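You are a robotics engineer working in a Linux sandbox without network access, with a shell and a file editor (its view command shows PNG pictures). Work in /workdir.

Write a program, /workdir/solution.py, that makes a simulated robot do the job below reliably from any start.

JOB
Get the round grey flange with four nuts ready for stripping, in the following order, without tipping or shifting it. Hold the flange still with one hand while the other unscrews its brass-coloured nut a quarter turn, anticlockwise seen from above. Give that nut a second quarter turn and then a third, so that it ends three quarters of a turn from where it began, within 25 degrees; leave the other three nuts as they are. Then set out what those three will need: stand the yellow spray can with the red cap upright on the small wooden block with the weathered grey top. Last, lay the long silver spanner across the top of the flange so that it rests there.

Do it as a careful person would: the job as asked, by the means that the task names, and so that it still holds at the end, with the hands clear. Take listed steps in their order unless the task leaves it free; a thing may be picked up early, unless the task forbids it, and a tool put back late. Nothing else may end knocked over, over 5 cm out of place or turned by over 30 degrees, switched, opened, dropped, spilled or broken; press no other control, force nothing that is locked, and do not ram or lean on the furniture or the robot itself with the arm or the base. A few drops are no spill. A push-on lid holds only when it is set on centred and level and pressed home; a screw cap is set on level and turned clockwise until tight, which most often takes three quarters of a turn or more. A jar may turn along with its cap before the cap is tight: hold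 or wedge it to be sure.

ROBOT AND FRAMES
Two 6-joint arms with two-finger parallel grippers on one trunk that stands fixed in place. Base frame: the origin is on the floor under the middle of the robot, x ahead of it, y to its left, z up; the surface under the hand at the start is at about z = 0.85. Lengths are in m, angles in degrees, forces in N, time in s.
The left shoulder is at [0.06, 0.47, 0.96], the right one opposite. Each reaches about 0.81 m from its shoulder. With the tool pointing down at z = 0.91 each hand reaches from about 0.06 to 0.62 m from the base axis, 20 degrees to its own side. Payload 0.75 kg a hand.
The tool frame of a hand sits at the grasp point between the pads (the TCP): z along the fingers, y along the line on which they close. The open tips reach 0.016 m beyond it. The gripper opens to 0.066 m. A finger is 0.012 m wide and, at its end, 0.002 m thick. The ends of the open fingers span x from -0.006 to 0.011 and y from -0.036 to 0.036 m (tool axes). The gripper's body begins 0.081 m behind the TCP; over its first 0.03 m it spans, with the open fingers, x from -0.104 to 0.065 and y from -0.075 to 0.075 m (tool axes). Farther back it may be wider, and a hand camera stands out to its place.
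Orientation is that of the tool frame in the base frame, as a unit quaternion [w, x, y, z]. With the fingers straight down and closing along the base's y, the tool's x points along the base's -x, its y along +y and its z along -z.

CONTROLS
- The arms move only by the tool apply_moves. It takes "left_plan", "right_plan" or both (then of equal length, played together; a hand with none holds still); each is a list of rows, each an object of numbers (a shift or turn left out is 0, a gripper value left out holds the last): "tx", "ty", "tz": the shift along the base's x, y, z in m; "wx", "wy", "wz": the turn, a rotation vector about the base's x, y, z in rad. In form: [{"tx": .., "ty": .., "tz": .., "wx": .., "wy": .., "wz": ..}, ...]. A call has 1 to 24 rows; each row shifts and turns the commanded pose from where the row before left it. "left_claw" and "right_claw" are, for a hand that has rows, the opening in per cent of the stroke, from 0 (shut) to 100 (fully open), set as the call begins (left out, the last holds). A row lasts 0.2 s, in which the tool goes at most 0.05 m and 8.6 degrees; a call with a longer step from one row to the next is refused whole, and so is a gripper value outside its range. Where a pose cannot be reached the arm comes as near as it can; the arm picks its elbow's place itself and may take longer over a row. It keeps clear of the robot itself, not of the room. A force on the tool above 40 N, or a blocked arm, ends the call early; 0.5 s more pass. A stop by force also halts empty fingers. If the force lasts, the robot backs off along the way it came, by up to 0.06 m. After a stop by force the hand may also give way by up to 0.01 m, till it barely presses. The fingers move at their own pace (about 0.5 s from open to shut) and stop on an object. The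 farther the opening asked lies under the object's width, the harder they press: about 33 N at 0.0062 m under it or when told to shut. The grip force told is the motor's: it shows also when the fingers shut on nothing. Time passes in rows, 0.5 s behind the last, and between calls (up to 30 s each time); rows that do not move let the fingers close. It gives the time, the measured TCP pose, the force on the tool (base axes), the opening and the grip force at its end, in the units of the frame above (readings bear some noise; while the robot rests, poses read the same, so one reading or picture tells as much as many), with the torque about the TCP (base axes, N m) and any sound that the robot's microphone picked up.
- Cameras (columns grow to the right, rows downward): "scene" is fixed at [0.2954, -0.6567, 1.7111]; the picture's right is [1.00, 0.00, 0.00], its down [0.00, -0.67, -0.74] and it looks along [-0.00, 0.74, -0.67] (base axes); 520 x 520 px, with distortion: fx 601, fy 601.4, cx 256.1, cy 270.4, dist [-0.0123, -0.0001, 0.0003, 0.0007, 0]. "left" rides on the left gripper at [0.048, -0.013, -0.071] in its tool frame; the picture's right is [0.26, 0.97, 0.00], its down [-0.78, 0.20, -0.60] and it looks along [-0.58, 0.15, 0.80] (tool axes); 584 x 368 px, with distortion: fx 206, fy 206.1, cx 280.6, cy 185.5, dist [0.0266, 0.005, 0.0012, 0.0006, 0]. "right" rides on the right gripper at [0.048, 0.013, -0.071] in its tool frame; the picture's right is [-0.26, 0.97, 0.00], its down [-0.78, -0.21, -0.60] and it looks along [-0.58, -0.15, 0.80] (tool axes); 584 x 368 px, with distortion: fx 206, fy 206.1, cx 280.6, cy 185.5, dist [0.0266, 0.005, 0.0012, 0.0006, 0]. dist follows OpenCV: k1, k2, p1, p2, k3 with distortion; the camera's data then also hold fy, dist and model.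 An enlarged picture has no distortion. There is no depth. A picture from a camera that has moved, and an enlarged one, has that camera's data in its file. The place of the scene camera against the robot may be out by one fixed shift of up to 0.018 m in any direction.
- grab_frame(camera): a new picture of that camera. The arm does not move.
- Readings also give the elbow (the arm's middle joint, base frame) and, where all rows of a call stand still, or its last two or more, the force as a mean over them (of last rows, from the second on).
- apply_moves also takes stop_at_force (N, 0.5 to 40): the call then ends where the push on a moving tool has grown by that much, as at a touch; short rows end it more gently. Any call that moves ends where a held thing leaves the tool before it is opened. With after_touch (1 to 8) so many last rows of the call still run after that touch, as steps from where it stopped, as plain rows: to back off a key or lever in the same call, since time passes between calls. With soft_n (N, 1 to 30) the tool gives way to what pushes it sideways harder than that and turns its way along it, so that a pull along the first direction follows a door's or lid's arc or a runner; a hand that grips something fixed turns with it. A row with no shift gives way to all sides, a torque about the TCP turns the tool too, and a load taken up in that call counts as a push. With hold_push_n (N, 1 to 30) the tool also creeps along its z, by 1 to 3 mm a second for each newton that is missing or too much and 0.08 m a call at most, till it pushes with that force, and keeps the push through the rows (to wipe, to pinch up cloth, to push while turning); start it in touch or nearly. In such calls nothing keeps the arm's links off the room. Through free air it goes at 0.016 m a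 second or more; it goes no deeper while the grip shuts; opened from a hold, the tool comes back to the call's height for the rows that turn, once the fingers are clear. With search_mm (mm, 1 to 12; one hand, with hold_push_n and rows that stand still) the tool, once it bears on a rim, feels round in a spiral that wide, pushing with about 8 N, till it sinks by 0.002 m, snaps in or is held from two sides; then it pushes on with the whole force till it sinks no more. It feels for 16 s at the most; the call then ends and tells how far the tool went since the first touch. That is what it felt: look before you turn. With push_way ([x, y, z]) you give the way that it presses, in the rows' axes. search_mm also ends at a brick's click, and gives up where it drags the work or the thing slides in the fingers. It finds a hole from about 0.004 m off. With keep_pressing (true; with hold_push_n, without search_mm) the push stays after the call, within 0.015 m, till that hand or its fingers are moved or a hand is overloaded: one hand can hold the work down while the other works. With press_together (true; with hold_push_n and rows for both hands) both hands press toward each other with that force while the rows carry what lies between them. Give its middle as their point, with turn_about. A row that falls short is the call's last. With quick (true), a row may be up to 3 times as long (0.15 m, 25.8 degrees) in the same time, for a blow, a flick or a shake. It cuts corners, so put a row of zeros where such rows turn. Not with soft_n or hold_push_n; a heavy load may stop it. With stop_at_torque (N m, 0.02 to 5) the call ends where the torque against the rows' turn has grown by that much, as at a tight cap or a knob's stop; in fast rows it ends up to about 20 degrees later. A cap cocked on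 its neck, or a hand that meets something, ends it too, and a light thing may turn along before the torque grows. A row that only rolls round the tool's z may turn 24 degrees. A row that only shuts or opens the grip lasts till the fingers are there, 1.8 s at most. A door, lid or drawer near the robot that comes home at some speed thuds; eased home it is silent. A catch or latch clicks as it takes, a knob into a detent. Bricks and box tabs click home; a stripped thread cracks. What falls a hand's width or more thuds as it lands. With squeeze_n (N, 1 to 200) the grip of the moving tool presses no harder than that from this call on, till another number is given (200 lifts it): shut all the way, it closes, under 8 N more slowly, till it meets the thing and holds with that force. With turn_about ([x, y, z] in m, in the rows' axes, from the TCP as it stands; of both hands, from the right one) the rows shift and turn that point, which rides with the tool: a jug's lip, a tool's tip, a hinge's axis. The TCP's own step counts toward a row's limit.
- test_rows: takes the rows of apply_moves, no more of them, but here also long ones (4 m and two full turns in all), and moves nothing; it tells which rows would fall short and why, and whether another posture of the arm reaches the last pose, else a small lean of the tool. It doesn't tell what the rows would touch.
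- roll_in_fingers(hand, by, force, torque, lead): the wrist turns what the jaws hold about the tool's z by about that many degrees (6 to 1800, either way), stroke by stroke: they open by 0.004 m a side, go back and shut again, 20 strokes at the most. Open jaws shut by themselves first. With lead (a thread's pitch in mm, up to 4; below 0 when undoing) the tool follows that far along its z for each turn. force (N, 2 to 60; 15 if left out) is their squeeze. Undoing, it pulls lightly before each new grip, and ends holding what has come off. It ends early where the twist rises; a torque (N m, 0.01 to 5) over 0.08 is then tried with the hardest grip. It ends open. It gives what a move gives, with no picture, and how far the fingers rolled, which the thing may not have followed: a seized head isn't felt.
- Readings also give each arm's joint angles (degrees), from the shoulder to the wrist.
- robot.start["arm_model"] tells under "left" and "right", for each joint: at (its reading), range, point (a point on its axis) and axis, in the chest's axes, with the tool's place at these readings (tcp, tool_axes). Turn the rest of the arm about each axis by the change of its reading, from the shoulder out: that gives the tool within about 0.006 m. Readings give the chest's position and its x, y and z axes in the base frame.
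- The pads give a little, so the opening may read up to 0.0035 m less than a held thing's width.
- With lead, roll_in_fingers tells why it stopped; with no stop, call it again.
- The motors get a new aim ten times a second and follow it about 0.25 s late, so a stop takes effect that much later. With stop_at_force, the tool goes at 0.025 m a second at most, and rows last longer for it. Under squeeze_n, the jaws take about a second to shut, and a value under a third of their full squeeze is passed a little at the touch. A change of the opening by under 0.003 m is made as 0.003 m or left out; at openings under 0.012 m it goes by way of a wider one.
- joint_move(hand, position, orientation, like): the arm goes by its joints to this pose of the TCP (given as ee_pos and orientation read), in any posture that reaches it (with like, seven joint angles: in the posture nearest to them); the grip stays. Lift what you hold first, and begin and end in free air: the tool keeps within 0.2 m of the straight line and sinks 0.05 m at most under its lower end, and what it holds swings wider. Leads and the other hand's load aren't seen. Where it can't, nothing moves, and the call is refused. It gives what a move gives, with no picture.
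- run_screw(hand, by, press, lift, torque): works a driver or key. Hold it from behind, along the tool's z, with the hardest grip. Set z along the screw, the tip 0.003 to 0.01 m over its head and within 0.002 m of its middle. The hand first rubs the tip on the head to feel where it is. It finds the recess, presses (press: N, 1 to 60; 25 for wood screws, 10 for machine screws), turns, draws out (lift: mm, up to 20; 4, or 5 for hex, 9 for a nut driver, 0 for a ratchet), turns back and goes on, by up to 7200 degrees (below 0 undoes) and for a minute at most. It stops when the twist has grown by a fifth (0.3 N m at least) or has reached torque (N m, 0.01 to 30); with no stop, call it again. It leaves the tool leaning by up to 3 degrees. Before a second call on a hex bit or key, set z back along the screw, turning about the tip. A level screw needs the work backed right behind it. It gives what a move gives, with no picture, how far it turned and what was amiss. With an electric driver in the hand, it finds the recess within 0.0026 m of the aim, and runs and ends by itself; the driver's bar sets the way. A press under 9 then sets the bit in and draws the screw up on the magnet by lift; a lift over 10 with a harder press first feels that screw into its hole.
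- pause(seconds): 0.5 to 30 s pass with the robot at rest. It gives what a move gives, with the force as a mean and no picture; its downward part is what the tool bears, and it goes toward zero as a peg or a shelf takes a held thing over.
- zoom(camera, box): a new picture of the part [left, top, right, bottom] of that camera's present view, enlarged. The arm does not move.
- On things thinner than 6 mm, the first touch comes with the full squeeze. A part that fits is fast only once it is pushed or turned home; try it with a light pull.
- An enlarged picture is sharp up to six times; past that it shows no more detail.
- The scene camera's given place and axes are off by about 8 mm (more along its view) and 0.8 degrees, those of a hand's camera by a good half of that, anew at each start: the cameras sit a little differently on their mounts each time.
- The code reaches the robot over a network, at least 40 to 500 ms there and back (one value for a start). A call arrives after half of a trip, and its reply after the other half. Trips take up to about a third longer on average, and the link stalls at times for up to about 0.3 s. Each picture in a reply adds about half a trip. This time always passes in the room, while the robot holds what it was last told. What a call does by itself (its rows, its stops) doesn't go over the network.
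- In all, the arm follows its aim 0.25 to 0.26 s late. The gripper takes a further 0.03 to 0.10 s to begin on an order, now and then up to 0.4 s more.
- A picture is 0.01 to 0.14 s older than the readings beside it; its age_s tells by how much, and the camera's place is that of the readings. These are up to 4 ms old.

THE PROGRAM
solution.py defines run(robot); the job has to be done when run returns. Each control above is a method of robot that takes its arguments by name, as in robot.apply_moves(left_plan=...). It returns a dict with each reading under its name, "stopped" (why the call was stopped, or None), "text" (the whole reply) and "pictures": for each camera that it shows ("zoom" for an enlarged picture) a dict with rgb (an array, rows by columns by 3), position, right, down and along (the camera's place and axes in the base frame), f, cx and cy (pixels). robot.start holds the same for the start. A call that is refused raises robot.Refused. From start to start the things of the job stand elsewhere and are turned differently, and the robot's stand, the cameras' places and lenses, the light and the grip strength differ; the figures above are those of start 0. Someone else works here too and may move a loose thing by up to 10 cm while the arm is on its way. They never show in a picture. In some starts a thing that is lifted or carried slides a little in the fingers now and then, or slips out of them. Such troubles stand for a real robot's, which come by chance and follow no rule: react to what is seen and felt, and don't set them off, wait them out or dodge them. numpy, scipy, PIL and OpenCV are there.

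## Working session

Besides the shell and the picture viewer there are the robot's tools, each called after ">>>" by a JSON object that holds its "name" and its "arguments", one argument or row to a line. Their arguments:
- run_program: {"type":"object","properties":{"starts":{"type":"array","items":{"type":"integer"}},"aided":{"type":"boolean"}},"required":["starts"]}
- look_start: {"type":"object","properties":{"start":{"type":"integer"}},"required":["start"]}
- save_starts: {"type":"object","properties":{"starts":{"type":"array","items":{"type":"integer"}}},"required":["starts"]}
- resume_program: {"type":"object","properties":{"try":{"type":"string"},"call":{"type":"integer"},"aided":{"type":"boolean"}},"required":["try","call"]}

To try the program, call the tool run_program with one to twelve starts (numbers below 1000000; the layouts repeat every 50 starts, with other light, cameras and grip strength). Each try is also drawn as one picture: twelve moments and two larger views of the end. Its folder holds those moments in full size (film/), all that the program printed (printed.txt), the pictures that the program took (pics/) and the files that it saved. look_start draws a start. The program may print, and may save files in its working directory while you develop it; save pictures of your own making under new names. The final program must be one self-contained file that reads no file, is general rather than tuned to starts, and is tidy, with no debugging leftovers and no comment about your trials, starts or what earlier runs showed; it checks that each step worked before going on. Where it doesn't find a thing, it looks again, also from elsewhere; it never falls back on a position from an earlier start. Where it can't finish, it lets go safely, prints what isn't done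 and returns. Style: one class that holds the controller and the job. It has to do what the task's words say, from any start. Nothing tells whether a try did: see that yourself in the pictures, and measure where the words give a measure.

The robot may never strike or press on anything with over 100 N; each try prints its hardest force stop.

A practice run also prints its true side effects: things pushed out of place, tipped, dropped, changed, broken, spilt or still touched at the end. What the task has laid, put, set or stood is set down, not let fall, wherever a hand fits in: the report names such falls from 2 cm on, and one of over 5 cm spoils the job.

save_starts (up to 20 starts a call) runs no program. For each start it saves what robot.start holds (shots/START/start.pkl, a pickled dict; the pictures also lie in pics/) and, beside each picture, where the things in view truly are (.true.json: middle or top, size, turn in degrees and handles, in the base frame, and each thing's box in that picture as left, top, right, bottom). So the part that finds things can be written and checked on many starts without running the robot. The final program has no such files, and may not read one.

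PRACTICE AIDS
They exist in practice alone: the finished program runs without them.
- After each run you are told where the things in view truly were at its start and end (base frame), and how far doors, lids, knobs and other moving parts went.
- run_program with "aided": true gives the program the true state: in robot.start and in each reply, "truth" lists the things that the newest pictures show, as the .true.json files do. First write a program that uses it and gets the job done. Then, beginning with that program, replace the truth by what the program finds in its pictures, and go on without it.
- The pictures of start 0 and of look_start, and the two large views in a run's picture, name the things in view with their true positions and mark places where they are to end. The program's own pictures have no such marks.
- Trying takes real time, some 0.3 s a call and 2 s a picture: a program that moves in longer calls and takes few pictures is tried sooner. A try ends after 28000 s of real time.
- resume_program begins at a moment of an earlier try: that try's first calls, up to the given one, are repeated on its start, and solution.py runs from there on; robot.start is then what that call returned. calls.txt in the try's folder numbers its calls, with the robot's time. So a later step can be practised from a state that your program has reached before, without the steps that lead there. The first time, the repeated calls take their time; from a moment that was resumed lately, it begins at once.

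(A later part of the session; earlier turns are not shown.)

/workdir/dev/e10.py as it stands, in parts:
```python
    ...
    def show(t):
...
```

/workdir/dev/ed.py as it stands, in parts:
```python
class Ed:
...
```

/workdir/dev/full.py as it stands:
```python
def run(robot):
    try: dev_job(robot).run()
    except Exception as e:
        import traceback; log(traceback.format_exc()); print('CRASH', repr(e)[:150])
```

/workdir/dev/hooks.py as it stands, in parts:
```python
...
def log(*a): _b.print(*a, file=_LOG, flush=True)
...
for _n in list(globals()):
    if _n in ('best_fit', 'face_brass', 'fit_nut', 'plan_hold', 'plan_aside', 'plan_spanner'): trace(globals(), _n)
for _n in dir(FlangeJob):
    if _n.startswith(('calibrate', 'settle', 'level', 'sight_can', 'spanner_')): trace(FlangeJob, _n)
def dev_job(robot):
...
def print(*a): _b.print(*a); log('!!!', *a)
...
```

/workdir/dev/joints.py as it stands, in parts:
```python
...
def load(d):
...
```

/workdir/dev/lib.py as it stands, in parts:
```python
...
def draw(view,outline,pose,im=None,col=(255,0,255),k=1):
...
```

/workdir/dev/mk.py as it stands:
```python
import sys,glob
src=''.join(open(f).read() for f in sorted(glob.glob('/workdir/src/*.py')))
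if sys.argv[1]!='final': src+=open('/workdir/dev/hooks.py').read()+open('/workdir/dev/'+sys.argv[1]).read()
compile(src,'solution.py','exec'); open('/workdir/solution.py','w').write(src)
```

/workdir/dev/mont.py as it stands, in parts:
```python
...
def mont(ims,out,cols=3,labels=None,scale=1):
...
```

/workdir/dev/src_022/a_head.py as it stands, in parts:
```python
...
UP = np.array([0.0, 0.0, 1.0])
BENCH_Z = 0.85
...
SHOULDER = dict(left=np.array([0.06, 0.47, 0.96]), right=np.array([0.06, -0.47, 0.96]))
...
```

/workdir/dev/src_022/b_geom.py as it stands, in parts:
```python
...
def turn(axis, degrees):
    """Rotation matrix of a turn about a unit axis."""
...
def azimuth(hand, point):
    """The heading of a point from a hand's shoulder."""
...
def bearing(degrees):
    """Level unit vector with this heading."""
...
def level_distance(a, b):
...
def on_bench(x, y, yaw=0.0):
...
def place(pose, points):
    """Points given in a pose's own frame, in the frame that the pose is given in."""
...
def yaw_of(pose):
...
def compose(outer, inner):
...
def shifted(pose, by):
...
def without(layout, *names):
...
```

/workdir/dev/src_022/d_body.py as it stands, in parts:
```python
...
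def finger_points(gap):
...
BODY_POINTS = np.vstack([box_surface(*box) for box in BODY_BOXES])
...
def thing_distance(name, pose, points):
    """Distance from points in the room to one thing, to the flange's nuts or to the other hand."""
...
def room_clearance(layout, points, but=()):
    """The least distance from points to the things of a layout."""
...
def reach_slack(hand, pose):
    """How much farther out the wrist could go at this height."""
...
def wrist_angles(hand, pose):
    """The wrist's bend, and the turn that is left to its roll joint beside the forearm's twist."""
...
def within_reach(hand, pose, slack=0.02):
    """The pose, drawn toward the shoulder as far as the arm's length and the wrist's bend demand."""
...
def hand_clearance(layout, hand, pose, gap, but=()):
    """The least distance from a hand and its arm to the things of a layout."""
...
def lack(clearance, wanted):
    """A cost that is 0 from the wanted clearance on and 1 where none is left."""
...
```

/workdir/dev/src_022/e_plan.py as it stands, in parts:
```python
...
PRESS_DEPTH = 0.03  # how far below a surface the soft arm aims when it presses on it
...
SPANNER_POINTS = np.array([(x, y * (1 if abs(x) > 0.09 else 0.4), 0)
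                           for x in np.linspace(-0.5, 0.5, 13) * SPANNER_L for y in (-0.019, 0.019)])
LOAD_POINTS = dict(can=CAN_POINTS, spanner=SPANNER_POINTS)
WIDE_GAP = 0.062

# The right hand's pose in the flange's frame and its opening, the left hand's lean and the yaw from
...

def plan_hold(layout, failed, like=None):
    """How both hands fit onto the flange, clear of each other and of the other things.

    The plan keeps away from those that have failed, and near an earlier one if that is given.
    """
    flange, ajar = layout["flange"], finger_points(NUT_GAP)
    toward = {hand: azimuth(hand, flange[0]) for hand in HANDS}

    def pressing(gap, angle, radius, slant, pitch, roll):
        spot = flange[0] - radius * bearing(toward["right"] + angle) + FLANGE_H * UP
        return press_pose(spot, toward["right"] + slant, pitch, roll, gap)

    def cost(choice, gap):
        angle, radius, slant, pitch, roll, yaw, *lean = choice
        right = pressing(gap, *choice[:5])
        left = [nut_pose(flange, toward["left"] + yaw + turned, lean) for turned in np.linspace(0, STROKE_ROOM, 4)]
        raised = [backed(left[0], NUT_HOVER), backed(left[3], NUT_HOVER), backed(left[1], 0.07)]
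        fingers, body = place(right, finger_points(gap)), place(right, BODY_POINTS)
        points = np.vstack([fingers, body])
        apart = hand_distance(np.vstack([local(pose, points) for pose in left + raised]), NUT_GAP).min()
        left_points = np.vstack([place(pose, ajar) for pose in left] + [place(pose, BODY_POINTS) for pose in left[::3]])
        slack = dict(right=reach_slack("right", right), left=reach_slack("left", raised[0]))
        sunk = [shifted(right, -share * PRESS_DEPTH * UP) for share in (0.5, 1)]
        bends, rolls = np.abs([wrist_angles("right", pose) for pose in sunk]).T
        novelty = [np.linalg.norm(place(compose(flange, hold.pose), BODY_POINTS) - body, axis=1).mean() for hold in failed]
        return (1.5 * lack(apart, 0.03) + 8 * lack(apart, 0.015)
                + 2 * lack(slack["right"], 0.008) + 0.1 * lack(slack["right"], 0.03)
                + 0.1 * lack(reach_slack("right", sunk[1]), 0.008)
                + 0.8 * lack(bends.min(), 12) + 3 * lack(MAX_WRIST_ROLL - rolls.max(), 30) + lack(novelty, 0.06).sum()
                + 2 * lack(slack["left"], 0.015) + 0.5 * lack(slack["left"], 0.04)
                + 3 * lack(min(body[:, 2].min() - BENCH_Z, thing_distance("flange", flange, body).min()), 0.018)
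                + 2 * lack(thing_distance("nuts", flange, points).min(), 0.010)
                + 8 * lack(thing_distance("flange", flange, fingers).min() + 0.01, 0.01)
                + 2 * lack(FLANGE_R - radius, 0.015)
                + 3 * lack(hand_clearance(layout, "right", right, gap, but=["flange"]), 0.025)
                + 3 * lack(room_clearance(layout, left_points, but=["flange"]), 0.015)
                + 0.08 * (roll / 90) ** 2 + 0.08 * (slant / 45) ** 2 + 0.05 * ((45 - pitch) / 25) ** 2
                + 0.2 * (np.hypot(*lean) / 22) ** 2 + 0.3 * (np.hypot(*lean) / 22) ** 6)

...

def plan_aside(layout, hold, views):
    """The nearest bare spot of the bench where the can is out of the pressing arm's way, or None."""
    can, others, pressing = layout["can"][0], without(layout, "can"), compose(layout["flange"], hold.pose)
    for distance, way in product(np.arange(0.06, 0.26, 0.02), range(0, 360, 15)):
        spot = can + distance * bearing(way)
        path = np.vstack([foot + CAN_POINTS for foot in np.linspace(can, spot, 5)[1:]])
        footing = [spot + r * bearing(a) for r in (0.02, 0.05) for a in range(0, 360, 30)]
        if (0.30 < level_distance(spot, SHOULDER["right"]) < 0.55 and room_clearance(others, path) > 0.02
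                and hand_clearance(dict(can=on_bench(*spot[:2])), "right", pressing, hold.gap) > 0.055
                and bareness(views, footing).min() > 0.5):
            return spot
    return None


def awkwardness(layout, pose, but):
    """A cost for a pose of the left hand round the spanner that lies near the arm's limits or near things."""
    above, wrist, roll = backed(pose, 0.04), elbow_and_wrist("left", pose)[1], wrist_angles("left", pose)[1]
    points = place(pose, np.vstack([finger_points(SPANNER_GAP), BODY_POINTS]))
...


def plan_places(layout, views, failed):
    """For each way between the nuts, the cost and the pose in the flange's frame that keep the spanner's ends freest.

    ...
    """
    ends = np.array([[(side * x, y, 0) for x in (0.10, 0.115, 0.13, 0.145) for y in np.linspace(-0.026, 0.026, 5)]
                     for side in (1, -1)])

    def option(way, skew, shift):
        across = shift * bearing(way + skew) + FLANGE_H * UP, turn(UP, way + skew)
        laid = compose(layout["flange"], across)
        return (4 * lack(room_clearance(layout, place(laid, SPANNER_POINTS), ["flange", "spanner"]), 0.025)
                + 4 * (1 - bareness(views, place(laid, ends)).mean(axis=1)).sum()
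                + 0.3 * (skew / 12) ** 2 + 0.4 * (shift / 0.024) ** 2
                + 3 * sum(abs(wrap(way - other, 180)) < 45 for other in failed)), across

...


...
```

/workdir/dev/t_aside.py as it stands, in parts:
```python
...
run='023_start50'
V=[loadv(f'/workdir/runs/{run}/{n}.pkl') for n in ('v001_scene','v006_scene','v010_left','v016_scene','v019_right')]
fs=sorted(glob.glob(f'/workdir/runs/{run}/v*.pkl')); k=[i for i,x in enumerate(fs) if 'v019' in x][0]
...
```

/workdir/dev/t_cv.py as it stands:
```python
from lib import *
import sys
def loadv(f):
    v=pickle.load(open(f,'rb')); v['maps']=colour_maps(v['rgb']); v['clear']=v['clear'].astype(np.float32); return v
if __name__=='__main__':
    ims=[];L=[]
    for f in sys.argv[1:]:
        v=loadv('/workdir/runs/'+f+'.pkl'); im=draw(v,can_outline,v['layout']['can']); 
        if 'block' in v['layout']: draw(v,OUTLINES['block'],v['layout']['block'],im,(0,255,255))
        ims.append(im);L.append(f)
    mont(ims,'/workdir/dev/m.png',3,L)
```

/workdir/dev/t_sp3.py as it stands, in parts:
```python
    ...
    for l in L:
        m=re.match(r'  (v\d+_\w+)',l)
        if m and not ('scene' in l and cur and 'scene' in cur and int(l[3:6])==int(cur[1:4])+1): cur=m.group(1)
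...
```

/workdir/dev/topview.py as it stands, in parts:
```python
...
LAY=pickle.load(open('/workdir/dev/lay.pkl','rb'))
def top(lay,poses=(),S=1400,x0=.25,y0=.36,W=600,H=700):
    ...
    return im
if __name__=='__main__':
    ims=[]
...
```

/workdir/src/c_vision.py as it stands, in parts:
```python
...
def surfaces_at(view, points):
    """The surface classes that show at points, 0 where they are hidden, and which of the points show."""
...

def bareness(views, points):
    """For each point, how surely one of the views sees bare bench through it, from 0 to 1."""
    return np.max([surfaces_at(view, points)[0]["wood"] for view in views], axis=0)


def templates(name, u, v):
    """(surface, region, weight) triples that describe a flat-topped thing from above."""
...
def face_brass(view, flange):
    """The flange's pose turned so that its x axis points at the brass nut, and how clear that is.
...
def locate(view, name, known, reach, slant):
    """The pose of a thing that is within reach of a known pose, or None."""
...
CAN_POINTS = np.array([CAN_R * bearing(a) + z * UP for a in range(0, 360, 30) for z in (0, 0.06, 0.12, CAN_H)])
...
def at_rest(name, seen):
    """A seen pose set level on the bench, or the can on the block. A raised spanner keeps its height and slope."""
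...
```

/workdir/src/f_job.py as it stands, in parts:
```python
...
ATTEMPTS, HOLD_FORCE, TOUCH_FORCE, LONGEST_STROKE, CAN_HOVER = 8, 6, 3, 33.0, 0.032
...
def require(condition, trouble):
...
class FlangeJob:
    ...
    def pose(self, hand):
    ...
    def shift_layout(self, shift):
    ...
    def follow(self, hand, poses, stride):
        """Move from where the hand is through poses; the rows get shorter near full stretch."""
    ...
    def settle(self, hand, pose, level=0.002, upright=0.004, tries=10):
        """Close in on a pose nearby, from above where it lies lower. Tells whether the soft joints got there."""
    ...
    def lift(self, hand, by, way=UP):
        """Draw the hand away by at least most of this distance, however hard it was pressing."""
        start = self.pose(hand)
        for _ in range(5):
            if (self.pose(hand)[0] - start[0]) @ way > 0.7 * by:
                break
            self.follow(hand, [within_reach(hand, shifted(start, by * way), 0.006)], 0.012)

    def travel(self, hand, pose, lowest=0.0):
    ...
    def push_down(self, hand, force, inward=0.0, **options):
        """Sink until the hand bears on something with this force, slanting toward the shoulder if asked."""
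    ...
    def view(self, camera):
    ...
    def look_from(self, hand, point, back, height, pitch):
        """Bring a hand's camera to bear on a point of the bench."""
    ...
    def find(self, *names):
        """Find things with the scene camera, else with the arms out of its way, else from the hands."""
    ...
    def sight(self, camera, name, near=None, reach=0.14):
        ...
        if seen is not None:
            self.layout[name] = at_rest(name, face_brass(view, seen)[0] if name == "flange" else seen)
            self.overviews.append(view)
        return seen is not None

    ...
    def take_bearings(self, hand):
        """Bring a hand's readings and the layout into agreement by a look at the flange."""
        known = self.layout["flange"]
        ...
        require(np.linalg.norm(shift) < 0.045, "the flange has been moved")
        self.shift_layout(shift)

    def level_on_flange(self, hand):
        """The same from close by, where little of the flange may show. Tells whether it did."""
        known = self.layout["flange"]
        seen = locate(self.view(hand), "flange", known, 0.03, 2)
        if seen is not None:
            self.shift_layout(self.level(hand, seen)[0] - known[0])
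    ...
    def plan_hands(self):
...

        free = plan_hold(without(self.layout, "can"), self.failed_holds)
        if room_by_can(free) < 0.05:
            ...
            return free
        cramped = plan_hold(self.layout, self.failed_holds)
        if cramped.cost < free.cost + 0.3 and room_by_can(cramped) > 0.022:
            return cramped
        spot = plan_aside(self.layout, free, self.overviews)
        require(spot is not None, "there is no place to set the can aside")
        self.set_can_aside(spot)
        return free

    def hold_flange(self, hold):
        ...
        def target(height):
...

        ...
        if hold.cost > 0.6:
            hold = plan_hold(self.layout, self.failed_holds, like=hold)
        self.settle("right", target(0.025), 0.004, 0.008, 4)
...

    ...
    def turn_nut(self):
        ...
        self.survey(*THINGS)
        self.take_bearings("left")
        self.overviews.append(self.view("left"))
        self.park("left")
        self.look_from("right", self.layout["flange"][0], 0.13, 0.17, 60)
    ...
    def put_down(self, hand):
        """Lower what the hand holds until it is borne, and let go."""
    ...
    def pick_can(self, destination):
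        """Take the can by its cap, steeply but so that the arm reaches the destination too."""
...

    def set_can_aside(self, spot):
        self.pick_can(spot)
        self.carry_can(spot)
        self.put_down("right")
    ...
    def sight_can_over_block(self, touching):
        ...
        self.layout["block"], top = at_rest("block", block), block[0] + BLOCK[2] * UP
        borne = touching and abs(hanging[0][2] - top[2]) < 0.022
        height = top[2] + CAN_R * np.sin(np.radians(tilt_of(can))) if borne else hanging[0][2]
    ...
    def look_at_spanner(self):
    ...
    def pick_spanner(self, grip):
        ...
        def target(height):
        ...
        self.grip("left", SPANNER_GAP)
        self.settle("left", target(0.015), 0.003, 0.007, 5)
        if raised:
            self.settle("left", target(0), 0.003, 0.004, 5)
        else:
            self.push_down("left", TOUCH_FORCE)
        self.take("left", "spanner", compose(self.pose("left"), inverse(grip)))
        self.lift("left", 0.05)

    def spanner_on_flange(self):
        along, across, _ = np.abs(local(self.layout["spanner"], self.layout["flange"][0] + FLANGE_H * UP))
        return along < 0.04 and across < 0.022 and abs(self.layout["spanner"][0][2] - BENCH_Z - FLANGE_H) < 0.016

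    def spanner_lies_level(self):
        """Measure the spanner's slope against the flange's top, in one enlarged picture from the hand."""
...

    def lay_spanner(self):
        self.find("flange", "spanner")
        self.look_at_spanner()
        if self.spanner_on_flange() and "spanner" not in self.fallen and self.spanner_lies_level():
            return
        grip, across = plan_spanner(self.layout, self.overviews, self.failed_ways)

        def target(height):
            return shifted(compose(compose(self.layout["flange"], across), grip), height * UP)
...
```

```bash
cd /workdir && python3 - <<'E'
import sys; sys.path.insert(0,'dev')
from ed import Ed
e=Ed('src/c_vision.py')
e.rep('''def bareness(views, points):
    """For each point, how surely one of the views sees bare bench through it, from 0 to 1."""
    return np.max([surfaces_at(view, points)[0]["wood"] for view in views], axis=0)


''','')
e=Ed('src/e_plan.py')
s=e.s
e.rep('''def plan_hold(layout, failed, like=None):
    """How both hands fit onto the flange, clear of each other and of the other things.

    The plan keeps away from those that have failed, and near an earlier one if that is given.
    """''','''def plan_hold(layout, as_read, failed, like=None):
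    """How both hands fit onto the flange, clear of each other and of the other things.

    as_read gives a hand's pose in its arm's readings, for which the joints' limits hold.
    The plan keeps away from those that have failed, and near an earlier one if that is given.
    """''')
e.rep('''        slack = dict(right=reach_slack("right", right), left=reach_slack("left", raised[0]))
        sunk = [shifted(right, -share * PRESS_DEPTH * UP) for share in (0.5, 1)]
''','''        aimed = as_read("right", right)
        slack = dict(right=reach_slack("right", aimed), left=reach_slack("left", raised[0]))
        sunk = [shifted(aimed, -share * PRESS_DEPTH * UP) for share in (0.5, 1)]
''')
a=e.s.index('def plan_aside('); b=e.s.index('def awkwardness(')
e.rep(e.s[a:b],'''def bareness(layout, views, points):
    """For each point, how surely one of the views sees through it to bare bench or a known thing, from 0 to 1."""
    def through(view):
        classes, clear = surfaces_at(view, points)
        ray = points - view["position"]
        behind = points + ray * (BENCH_Z - points[..., 2:]) / ray[..., 2:]
        known = [thing_distance(name, pose, behind) < 0.004 for name, pose in without(layout, "can", "spanner").items()]
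        return np.maximum(classes["wood"], 0.9 * clear * np.any(known, axis=0))

    return np.max([through(view) for view in views], axis=0)


def spots_aside(layout, hold):
    """Spots of the bench where the can would be out of the pressing arm's way, the nearest first."""
    can, others, pressing = layout["can"][0], without(layout, "can"), compose(layout["flange"], hold.pose)

    def suits(spot):
        path = np.vstack([foot + CAN_POINTS for foot in np.linspace(can, spot, 5)[1:]])
        return (0.30 < level_distance(spot, SHOULDER["right"]) < 0.55 and room_clearance(others, path) > 0.02
                and hand_clearance(dict(can=on_bench(*spot[:2])), "right", pressing, hold.gap) > 0.055)

    spots = [can + distance * bearing(way) for distance in np.arange(0.06, 0.26, 0.02) for way in range(0, 360, 15)]
    return list(filter(suits, spots))


''')
e.rep('''    ends = np.array([[(side * x, y, 0) for x in (0.10, 0.115, 0.13, 0.145) for y in np.linspace(-0.026, 0.026, 5)]
                     for side in (1, -1)])
''','''    ends = np.array([[[(side * x, y, 0) for y in np.linspace(-0.026, 0.026, 5)] for x in (0.105, 0.12, 0.135, 0.15)]
                     for side in (1, -1)])
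''')
e.rep('''        laid = compose(layout["flange"], across)
        return (4 * lack(room_clearance(layout, place(laid, SPANNER_POINTS), ["flange", "spanner"]), 0.025)
                + 4 * (1 - bareness(views, place(laid, ends)).mean(axis=1)).sum()
''','''        laid = compose(layout["flange"], across)
        blocked = 1 - bareness(layout, views, place(laid, ends)).mean(axis=2)
        return (4 * lack(room_clearance(layout, place(laid, SPANNER_POINTS), ["flange", "spanner"]), 0.025)
                + (3 * blocked.max(axis=1) + 3 * blocked.mean(axis=1)).sum()
''')
e.rep('''WIDE_GAP = 0.062
''','''CAN_FOOTING = np.array([r * bearing(a) for r in (0.02, 0.05) for a in range(0, 360, 30)])
WIDE_GAP = 0.062
''')
e=Ed('src/f_job.py')
e.rep('''        """Draw the hand away by at least most of this distance, however hard it was pressing."""
        start = self.pose(hand)
        for _ in range(5):
            if (self.pose(hand)[0] - start[0]) @ way > 0.7 * by:
                break
            self.follow(hand, [within_reach(hand, shifted(start, by * way), 0.006)], 0.012)
''','''        """Draw the hand away by most of this distance. It aims straight up until the sticking joints follow."""
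        start = self.pose(hand)
        for _ in range(7):
            moved = self.pose(hand)[0] - start[0]
            if moved @ way > 0.7 * by:
                break
            shift = by * way if moved[2] > 0.002 or way is UP else 0.018 * UP
            self.follow(hand, [within_reach(hand, shifted(start, shift), 0.006)], 0.012)
''')
e.rep('''            self.layout[name] = at_rest(name, face_brass(view, seen)[0] if name == "flange" else seen)
            self.overviews.append(view)
''','''            self.layout[name] = at_rest(name, face_brass(view, seen)[0] if name == "flange" else seen)
''')
e.rep('''        self.shift_layout(shift)

    def level_on_flange(self, hand):
        """The same from close by, where little of the flange may show. Tells whether it did."""
        known = self.layout["flange"]
        seen = locate(self.view(hand), "flange", known, 0.03, 2)
''','''        self.shift_layout(shift)

    def level_on_flange(self, hand, reach=0.03):
        """The same without the yaw, for where little of the flange may show. Tells whether it did."""
        known = self.layout["flange"]
        seen = locate(self.view(hand), "flange", known, reach, 2)
''')
e.rep('''plan_hold(without(self.layout, "can"), self.failed_holds)''','''plan_hold(without(self.layout, "can"), self.as_read, self.failed_holds)''')
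e.rep('''plan_hold(self.layout, self.failed_holds)''','''plan_hold(self.layout, self.as_read, self.failed_holds)''')
e.rep('''plan_hold(self.layout, self.failed_holds, like=hold)''','''plan_hold(self.layout, self.as_read, self.failed_holds, like=hold)''')
e.rep('''        spot = plan_aside(self.layout, free, self.overviews)
        require(spot is not None, "there is no place to set the can aside")
        self.set_can_aside(spot)
''','''        self.set_can_aside(spots_aside(self.layout, free))
''')
e.rep('''        self.take_bearings("left")
        self.overviews.append(self.view("left"))
''','''        self.take_bearings("left")
''')
e.rep('''    def set_can_aside(self, spot):
        self.pick_can(spot)
''','''    def bare_spot(self, spots):
        """The first of these spots where the right hand's camera shows bare bench."""
        for aim in spots[::len(spots) // 4 + 1]:
            self.look_from("right", aim, 0.09, 0.30, 70)
            self.overviews.append(self.view("right"))
            for spot in spots:
                if bareness(self.layout, self.overviews, spot + CAN_FOOTING).mean() > 0.92:
                    return spot
        raise RuntimeError("there is no place to set the can aside")

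    def set_can_aside(self, spots):
        spot = self.bare_spot(spots)
        self.pick_can(spot)
''')
e.rep('''borne = touching and abs(hanging[0][2] - top[2]) < 0.022''','''borne = touching and -0.018 < hanging[0][2] - top[2] < 0.036  # the can may have slid down in the fingers''')
e.rep('''    def lay_spanner(self):
        self.find("flange", "spanner")
        self.look_at_spanner()
''','''    def lay_spanner(self):
        self.overviews = []
        self.find("flange", "spanner")
        self.look_from("left", self.layout["flange"][0], 0.07, 0.28, 78)
        if self.level_on_flange("left", 0.06):
            self.overviews.append(self.view("left"))
        self.look_at_spanner()
''')
e.rep('''        self.settle("left", target(0.015), 0.003, 0.007, 5)
        self.put_down("left")
        self.look_at_spanner()
        require(self.spanner_on_flange(), "the spanner is not across the flange")
        if not self.spanner_lies_level():
            self.fallen.add("spanner")
            self.failed_ways.append(yaw_of(across))
            raise RuntimeError("the spanner does not lie level on the flange")
''','''        self.settle("left", target(0.015), 0.003, 0.007, 5)
        self.push_down("left", TOUCH_FORCE)
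        if self.pose("left")[0][2] - target(0)[0][2] > 0.009 + 0.005 * len(self.failed_ways):
            self.failed_ways.append(yaw_of(across))
            raise RuntimeError("the spanner does not come down onto the flange")
        self.put_down("left")
        self.look_at_spanner()
        require(self.spanner_on_flange(), "the spanner is not across the flange")
        if not self.spanner_lies_level():
            self.fallen.add("spanner")
            self.failed_ways.append(yaw_of(across))
            raise RuntimeError("the spanner does not lie level on the flange")
''')
E
sed -i "s/'plan_hold', 'plan_aside'/'plan_hold'/; s/'sight_can', 'spanner_'/'sight_can', 'spanner_', 'bare_spot'/" dev/hooks.py
cd dev; cat > t_h23.py <<'E'
from topview import *
import time
def mk(skew,rise):
    S_=Rotation.from_rotvec(skew,degrees=True).as_matrix()
    def as_read(hand,pose):
        fr=turn(UP,azimuth(hand,pose[0])); return pose[0]-rise*UP,(fr@S_@fr.T).T@pose[1]
    return as_read
def rep(lay,h,ar):
    P=compose(lay['flange'],h.pose); A=ar('right',P)
    cl={n:round(thing_distance(n,lay[n],place(P,np.vstack([finger_points(h.gap),BODY_POINTS]))).min()*1000) for n in ('beam','block')}
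    return f"cost {h.cost:.2f} ang {h.choice[0]:.0f} r {h.choice[1]*1000:.0f} slant {h.choice[2]:.0f} pitch {h.choice[3]:.0f} roll {h.choice[4]:.0f} slack {reach_slack('right',A)*1000:.1f} bend {wrist_angles('right',A)[0]:.0f} {cl} nuts {thing_distance('nuts',lay['flange'],place(P,finger_points(h.gap))).min()*1000:.0f} bench {(place(P,BODY_POINTS)[:,2].min()-.85)*1000:.0f}"
def one(a):
    skew,rise,off=a
    lay={k:shifted(p,np.array([*off,0])) for k,p in without(LAY[23],'can').items()}; ar=mk(skew,rise); t=time.time()
    return f'{a} '+rep(lay,plan_hold(lay,ar,[]),ar)+f' {time.time()-t:.0f}s'
if __name__=='__main__':
    from multiprocessing import Pool
    for s in Pool(2).imap(one,[([1.6,-.8,4.9],.0097,(.0067,.0056)),([2,-2,5],.012,(0,.009)),([0,0,0],0,(0,0)),([0,2,-4],.005,(0.003,0.003))]): print(s)
E
OMP_NUM_THREADS=1 python3 t_h23.py; grep -h "skew" ../runs/02[123]_start*/log.txt | awk 'NR%12==3' | head -40 | tr -d '\n'
```

```text
([1.6, -0.8, 4.9], 0.0097, (0.0067, 0.0056)) cost 5.10 ang -1 r 71 slant 8 pitch 14 roll -101 slack 2.9 bend 6 {'beam': 5, 'block': 5} nuts 7 bench 14 90s
([2, -2, 5], 0.012, (0, 0.009)) cost 4.93 ang -2 r 71 slant 7 pitch 14 roll -102 slack 3.4 bend 6 {'beam': 5, 'block': 5} nuts 7 bench 13 89s
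([0, 0, 0], 0, (0, 0)) cost 3.19 ang 6 r 65 slant -5 pitch 14 roll 70 slack 5.1 bend 8 {'beam': 4, 'block': 5} nuts 8 bench 15 85s
([0, 2, -4], 0.005, (0.003, 0.003)) cost 4.17 ang -5 r 71 slant 4 pitch 14 roll 69 slack 6.2 bend 9 {'beam': 4, 'block': 4} nuts 6 bench 15 86s
     skew [-3.7 -0.9 4.3] rise [0.5]     skew [-2.6 0.2 1.1] rise [-4.9]     skew [-0.9 -1.7 1.5] rise [4.5]     skew [-2.6 -0.8 0.2] rise [4.3]     skew [-2.3 -0.3 -0.5] rise [4.9]     skew [0.8 0.9 -1.2] rise [1.1]     skew [0.1 -2.4 -4.1] rise [1.6]     skew [5.7 -1.2 -0.1] rise [-3.6]     skew [-2.8 1.7 -1.0] rise [-1.8]     skew [-2.5 0.7 3.1] rise [3.7]     skew [-2.1 -0.1 0.5] rise [1.8]     skew [2.0 0.9 1.1] rise [1.7]     skew [2.4 -0.8 6.1] rise [5.2]     skew [2.4 -1.7 3.1] rise [11.1]     skew [1.5 -0.6 -6.2] rise [-1.7]     skew [-2.3 -0.5 0.6] rise [3.7]     skew [2.6 -2.9 -0.1] rise [1.7]     skew [-1.7 -1.8 -2.1] rise [2.2]     skew [2.1 1.8 -1.0] rise [0.1]     skew [2.0 -1.2 0.4] rise [0.4]     skew [-2.3 0.2 2.5] rise [2.9]     skew [-2.4 -0.2 -4.2] rise [1.0]     skew [-1.4 0.5 0.8] rise [1.8]     skew [0.4 2.2 -0.5] rise [-0.2]     skew [-3.9 -0.6 2.1] rise [5.6]     skew [-0.0 -3.0 1.8] rise [3.2]     skew [-0.3 -0.4 1.3] rise [2.2]     skew [-5.6 -1.7 3.6] rise [3.1]     skew [-4.3 2.1 7.0] rise [2.9]     skew [-4.1 2.0 6.8] rise [2.6]
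```

```bash
cd /workdir && for r in 022_start0 023_start50 022_start23 023_start73; do echo $r $(grep -A1 "level (right, " runs/$r/log.txt | grep skew | head -1) $(grep -A1 "level (left, " runs/$r/log.txt | grep skew | head -1); done; cd dev; cat > t_places.py <<'E'
from t_cv import *
import re
ims=[];L=[]
for run in sys.argv[1:]:
    d=f'/workdir/runs/{run}'; T=open(d+'/log.txt').read(); part=T[T.index('== lay_spanner'):]
    names=re.findall(r'  (v\d+_\w+)',part); v=loadv(f'{d}/{names[0]}.pkl'); lay=pickle.load(open(f'{d}/{names[2]}.pkl','rb'))['layout']
    res=plan_places(lay,[v],[]); im=v['rgb'].copy()
    for c,a in res[:2]:
        draw(v,spanner_outline,compose(lay['flange'],a),im,(255,0,0) if c==min(x[0] for x in res) else (0,0,255))
    ims.append(im[150:450,220:520]); L.append(run[4:]+' '+' '.join(f'{c:.1f}' for c,_ in res[:2]))
mont(ims,'/workdir/dev/m.png',4,L,1.2)
E
OMP_NUM_THREADS=1 python3 t_places.py 023_start50 022_start0 023_start57 022_start23 022_start26 022_start1 021_start19 016_start11 016_start14 023_start55 022_start32 021_start29
```

```text
022_start0 skew [0.7 1.3 3.3] rise [2.1] skew [-2.5 0.7 3.1] rise [3.7]
023_start50 skew [-0.0 1.2 2.7] rise [2.6] skew [-2.3 0.2 2.3] rise [3.1]
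022_start23 skew [2.4 -2.0 5.8] rise [13.2] skew [-3.7 1.3 7.6] rise [2.9]
023_start73 skew [1.7 -2.2 4.8] rise [13.6] skew [-3.5 2.1 6.4] rise [3.0]
```

View /workdir/dev/m.png

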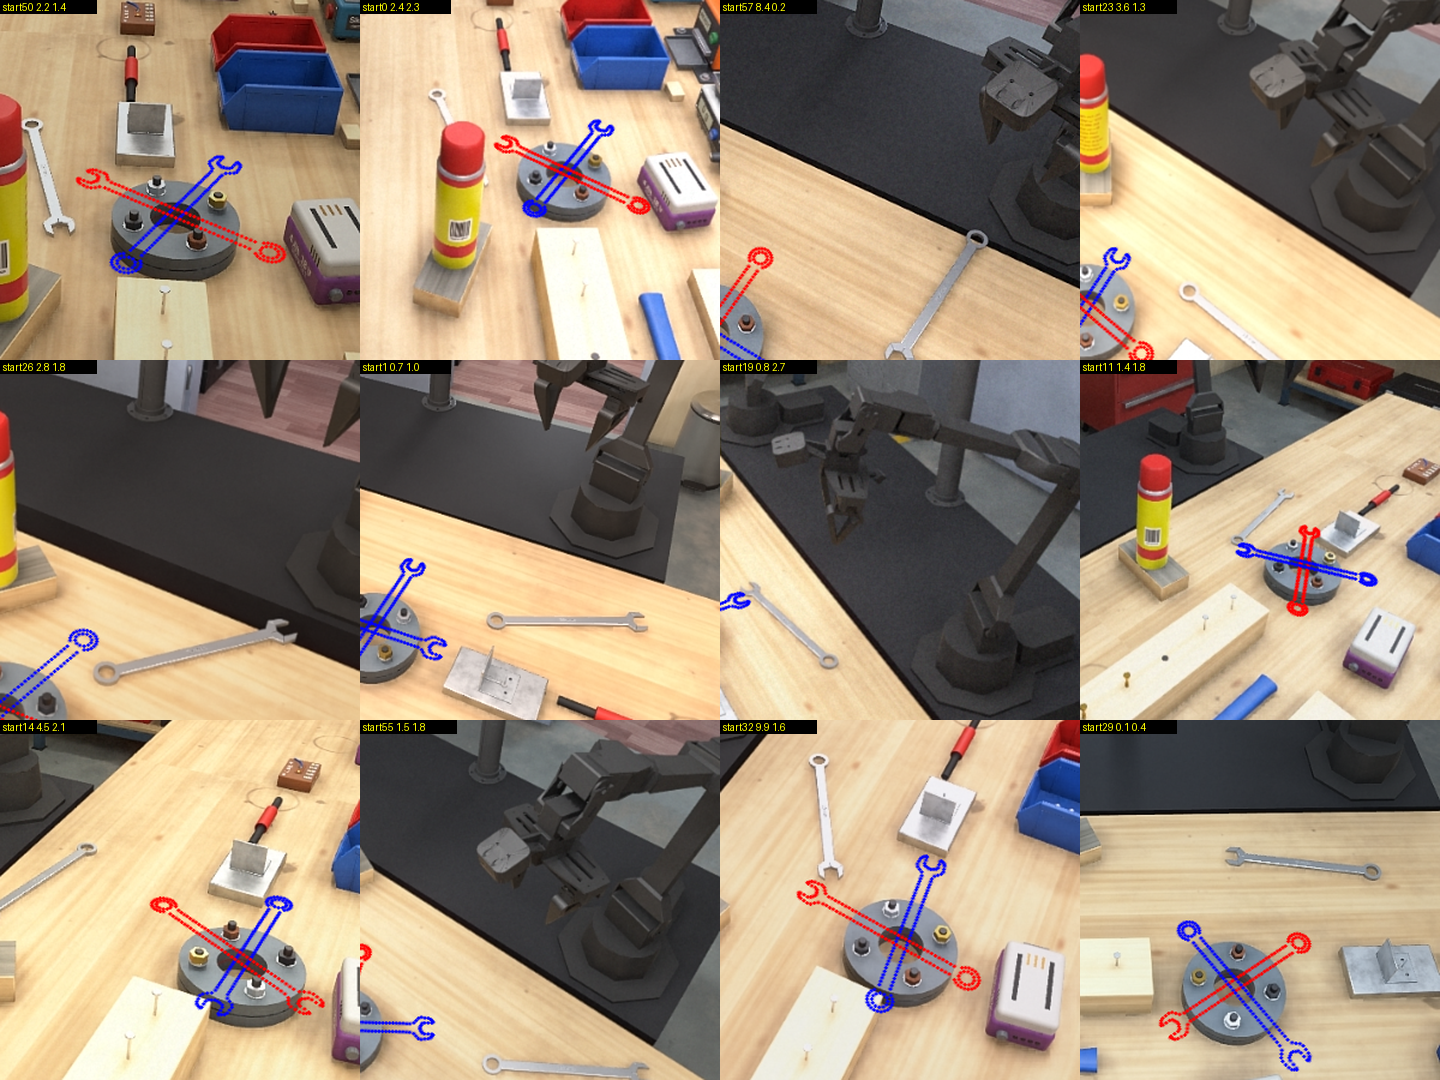

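```bash
cd /workdir && python3 dev/unused.py && python3 dev/mk.py full.py
```

```text
['__init__']
spanner_outline {'eye'}
cost {'angle'}
long lines 21 135
```

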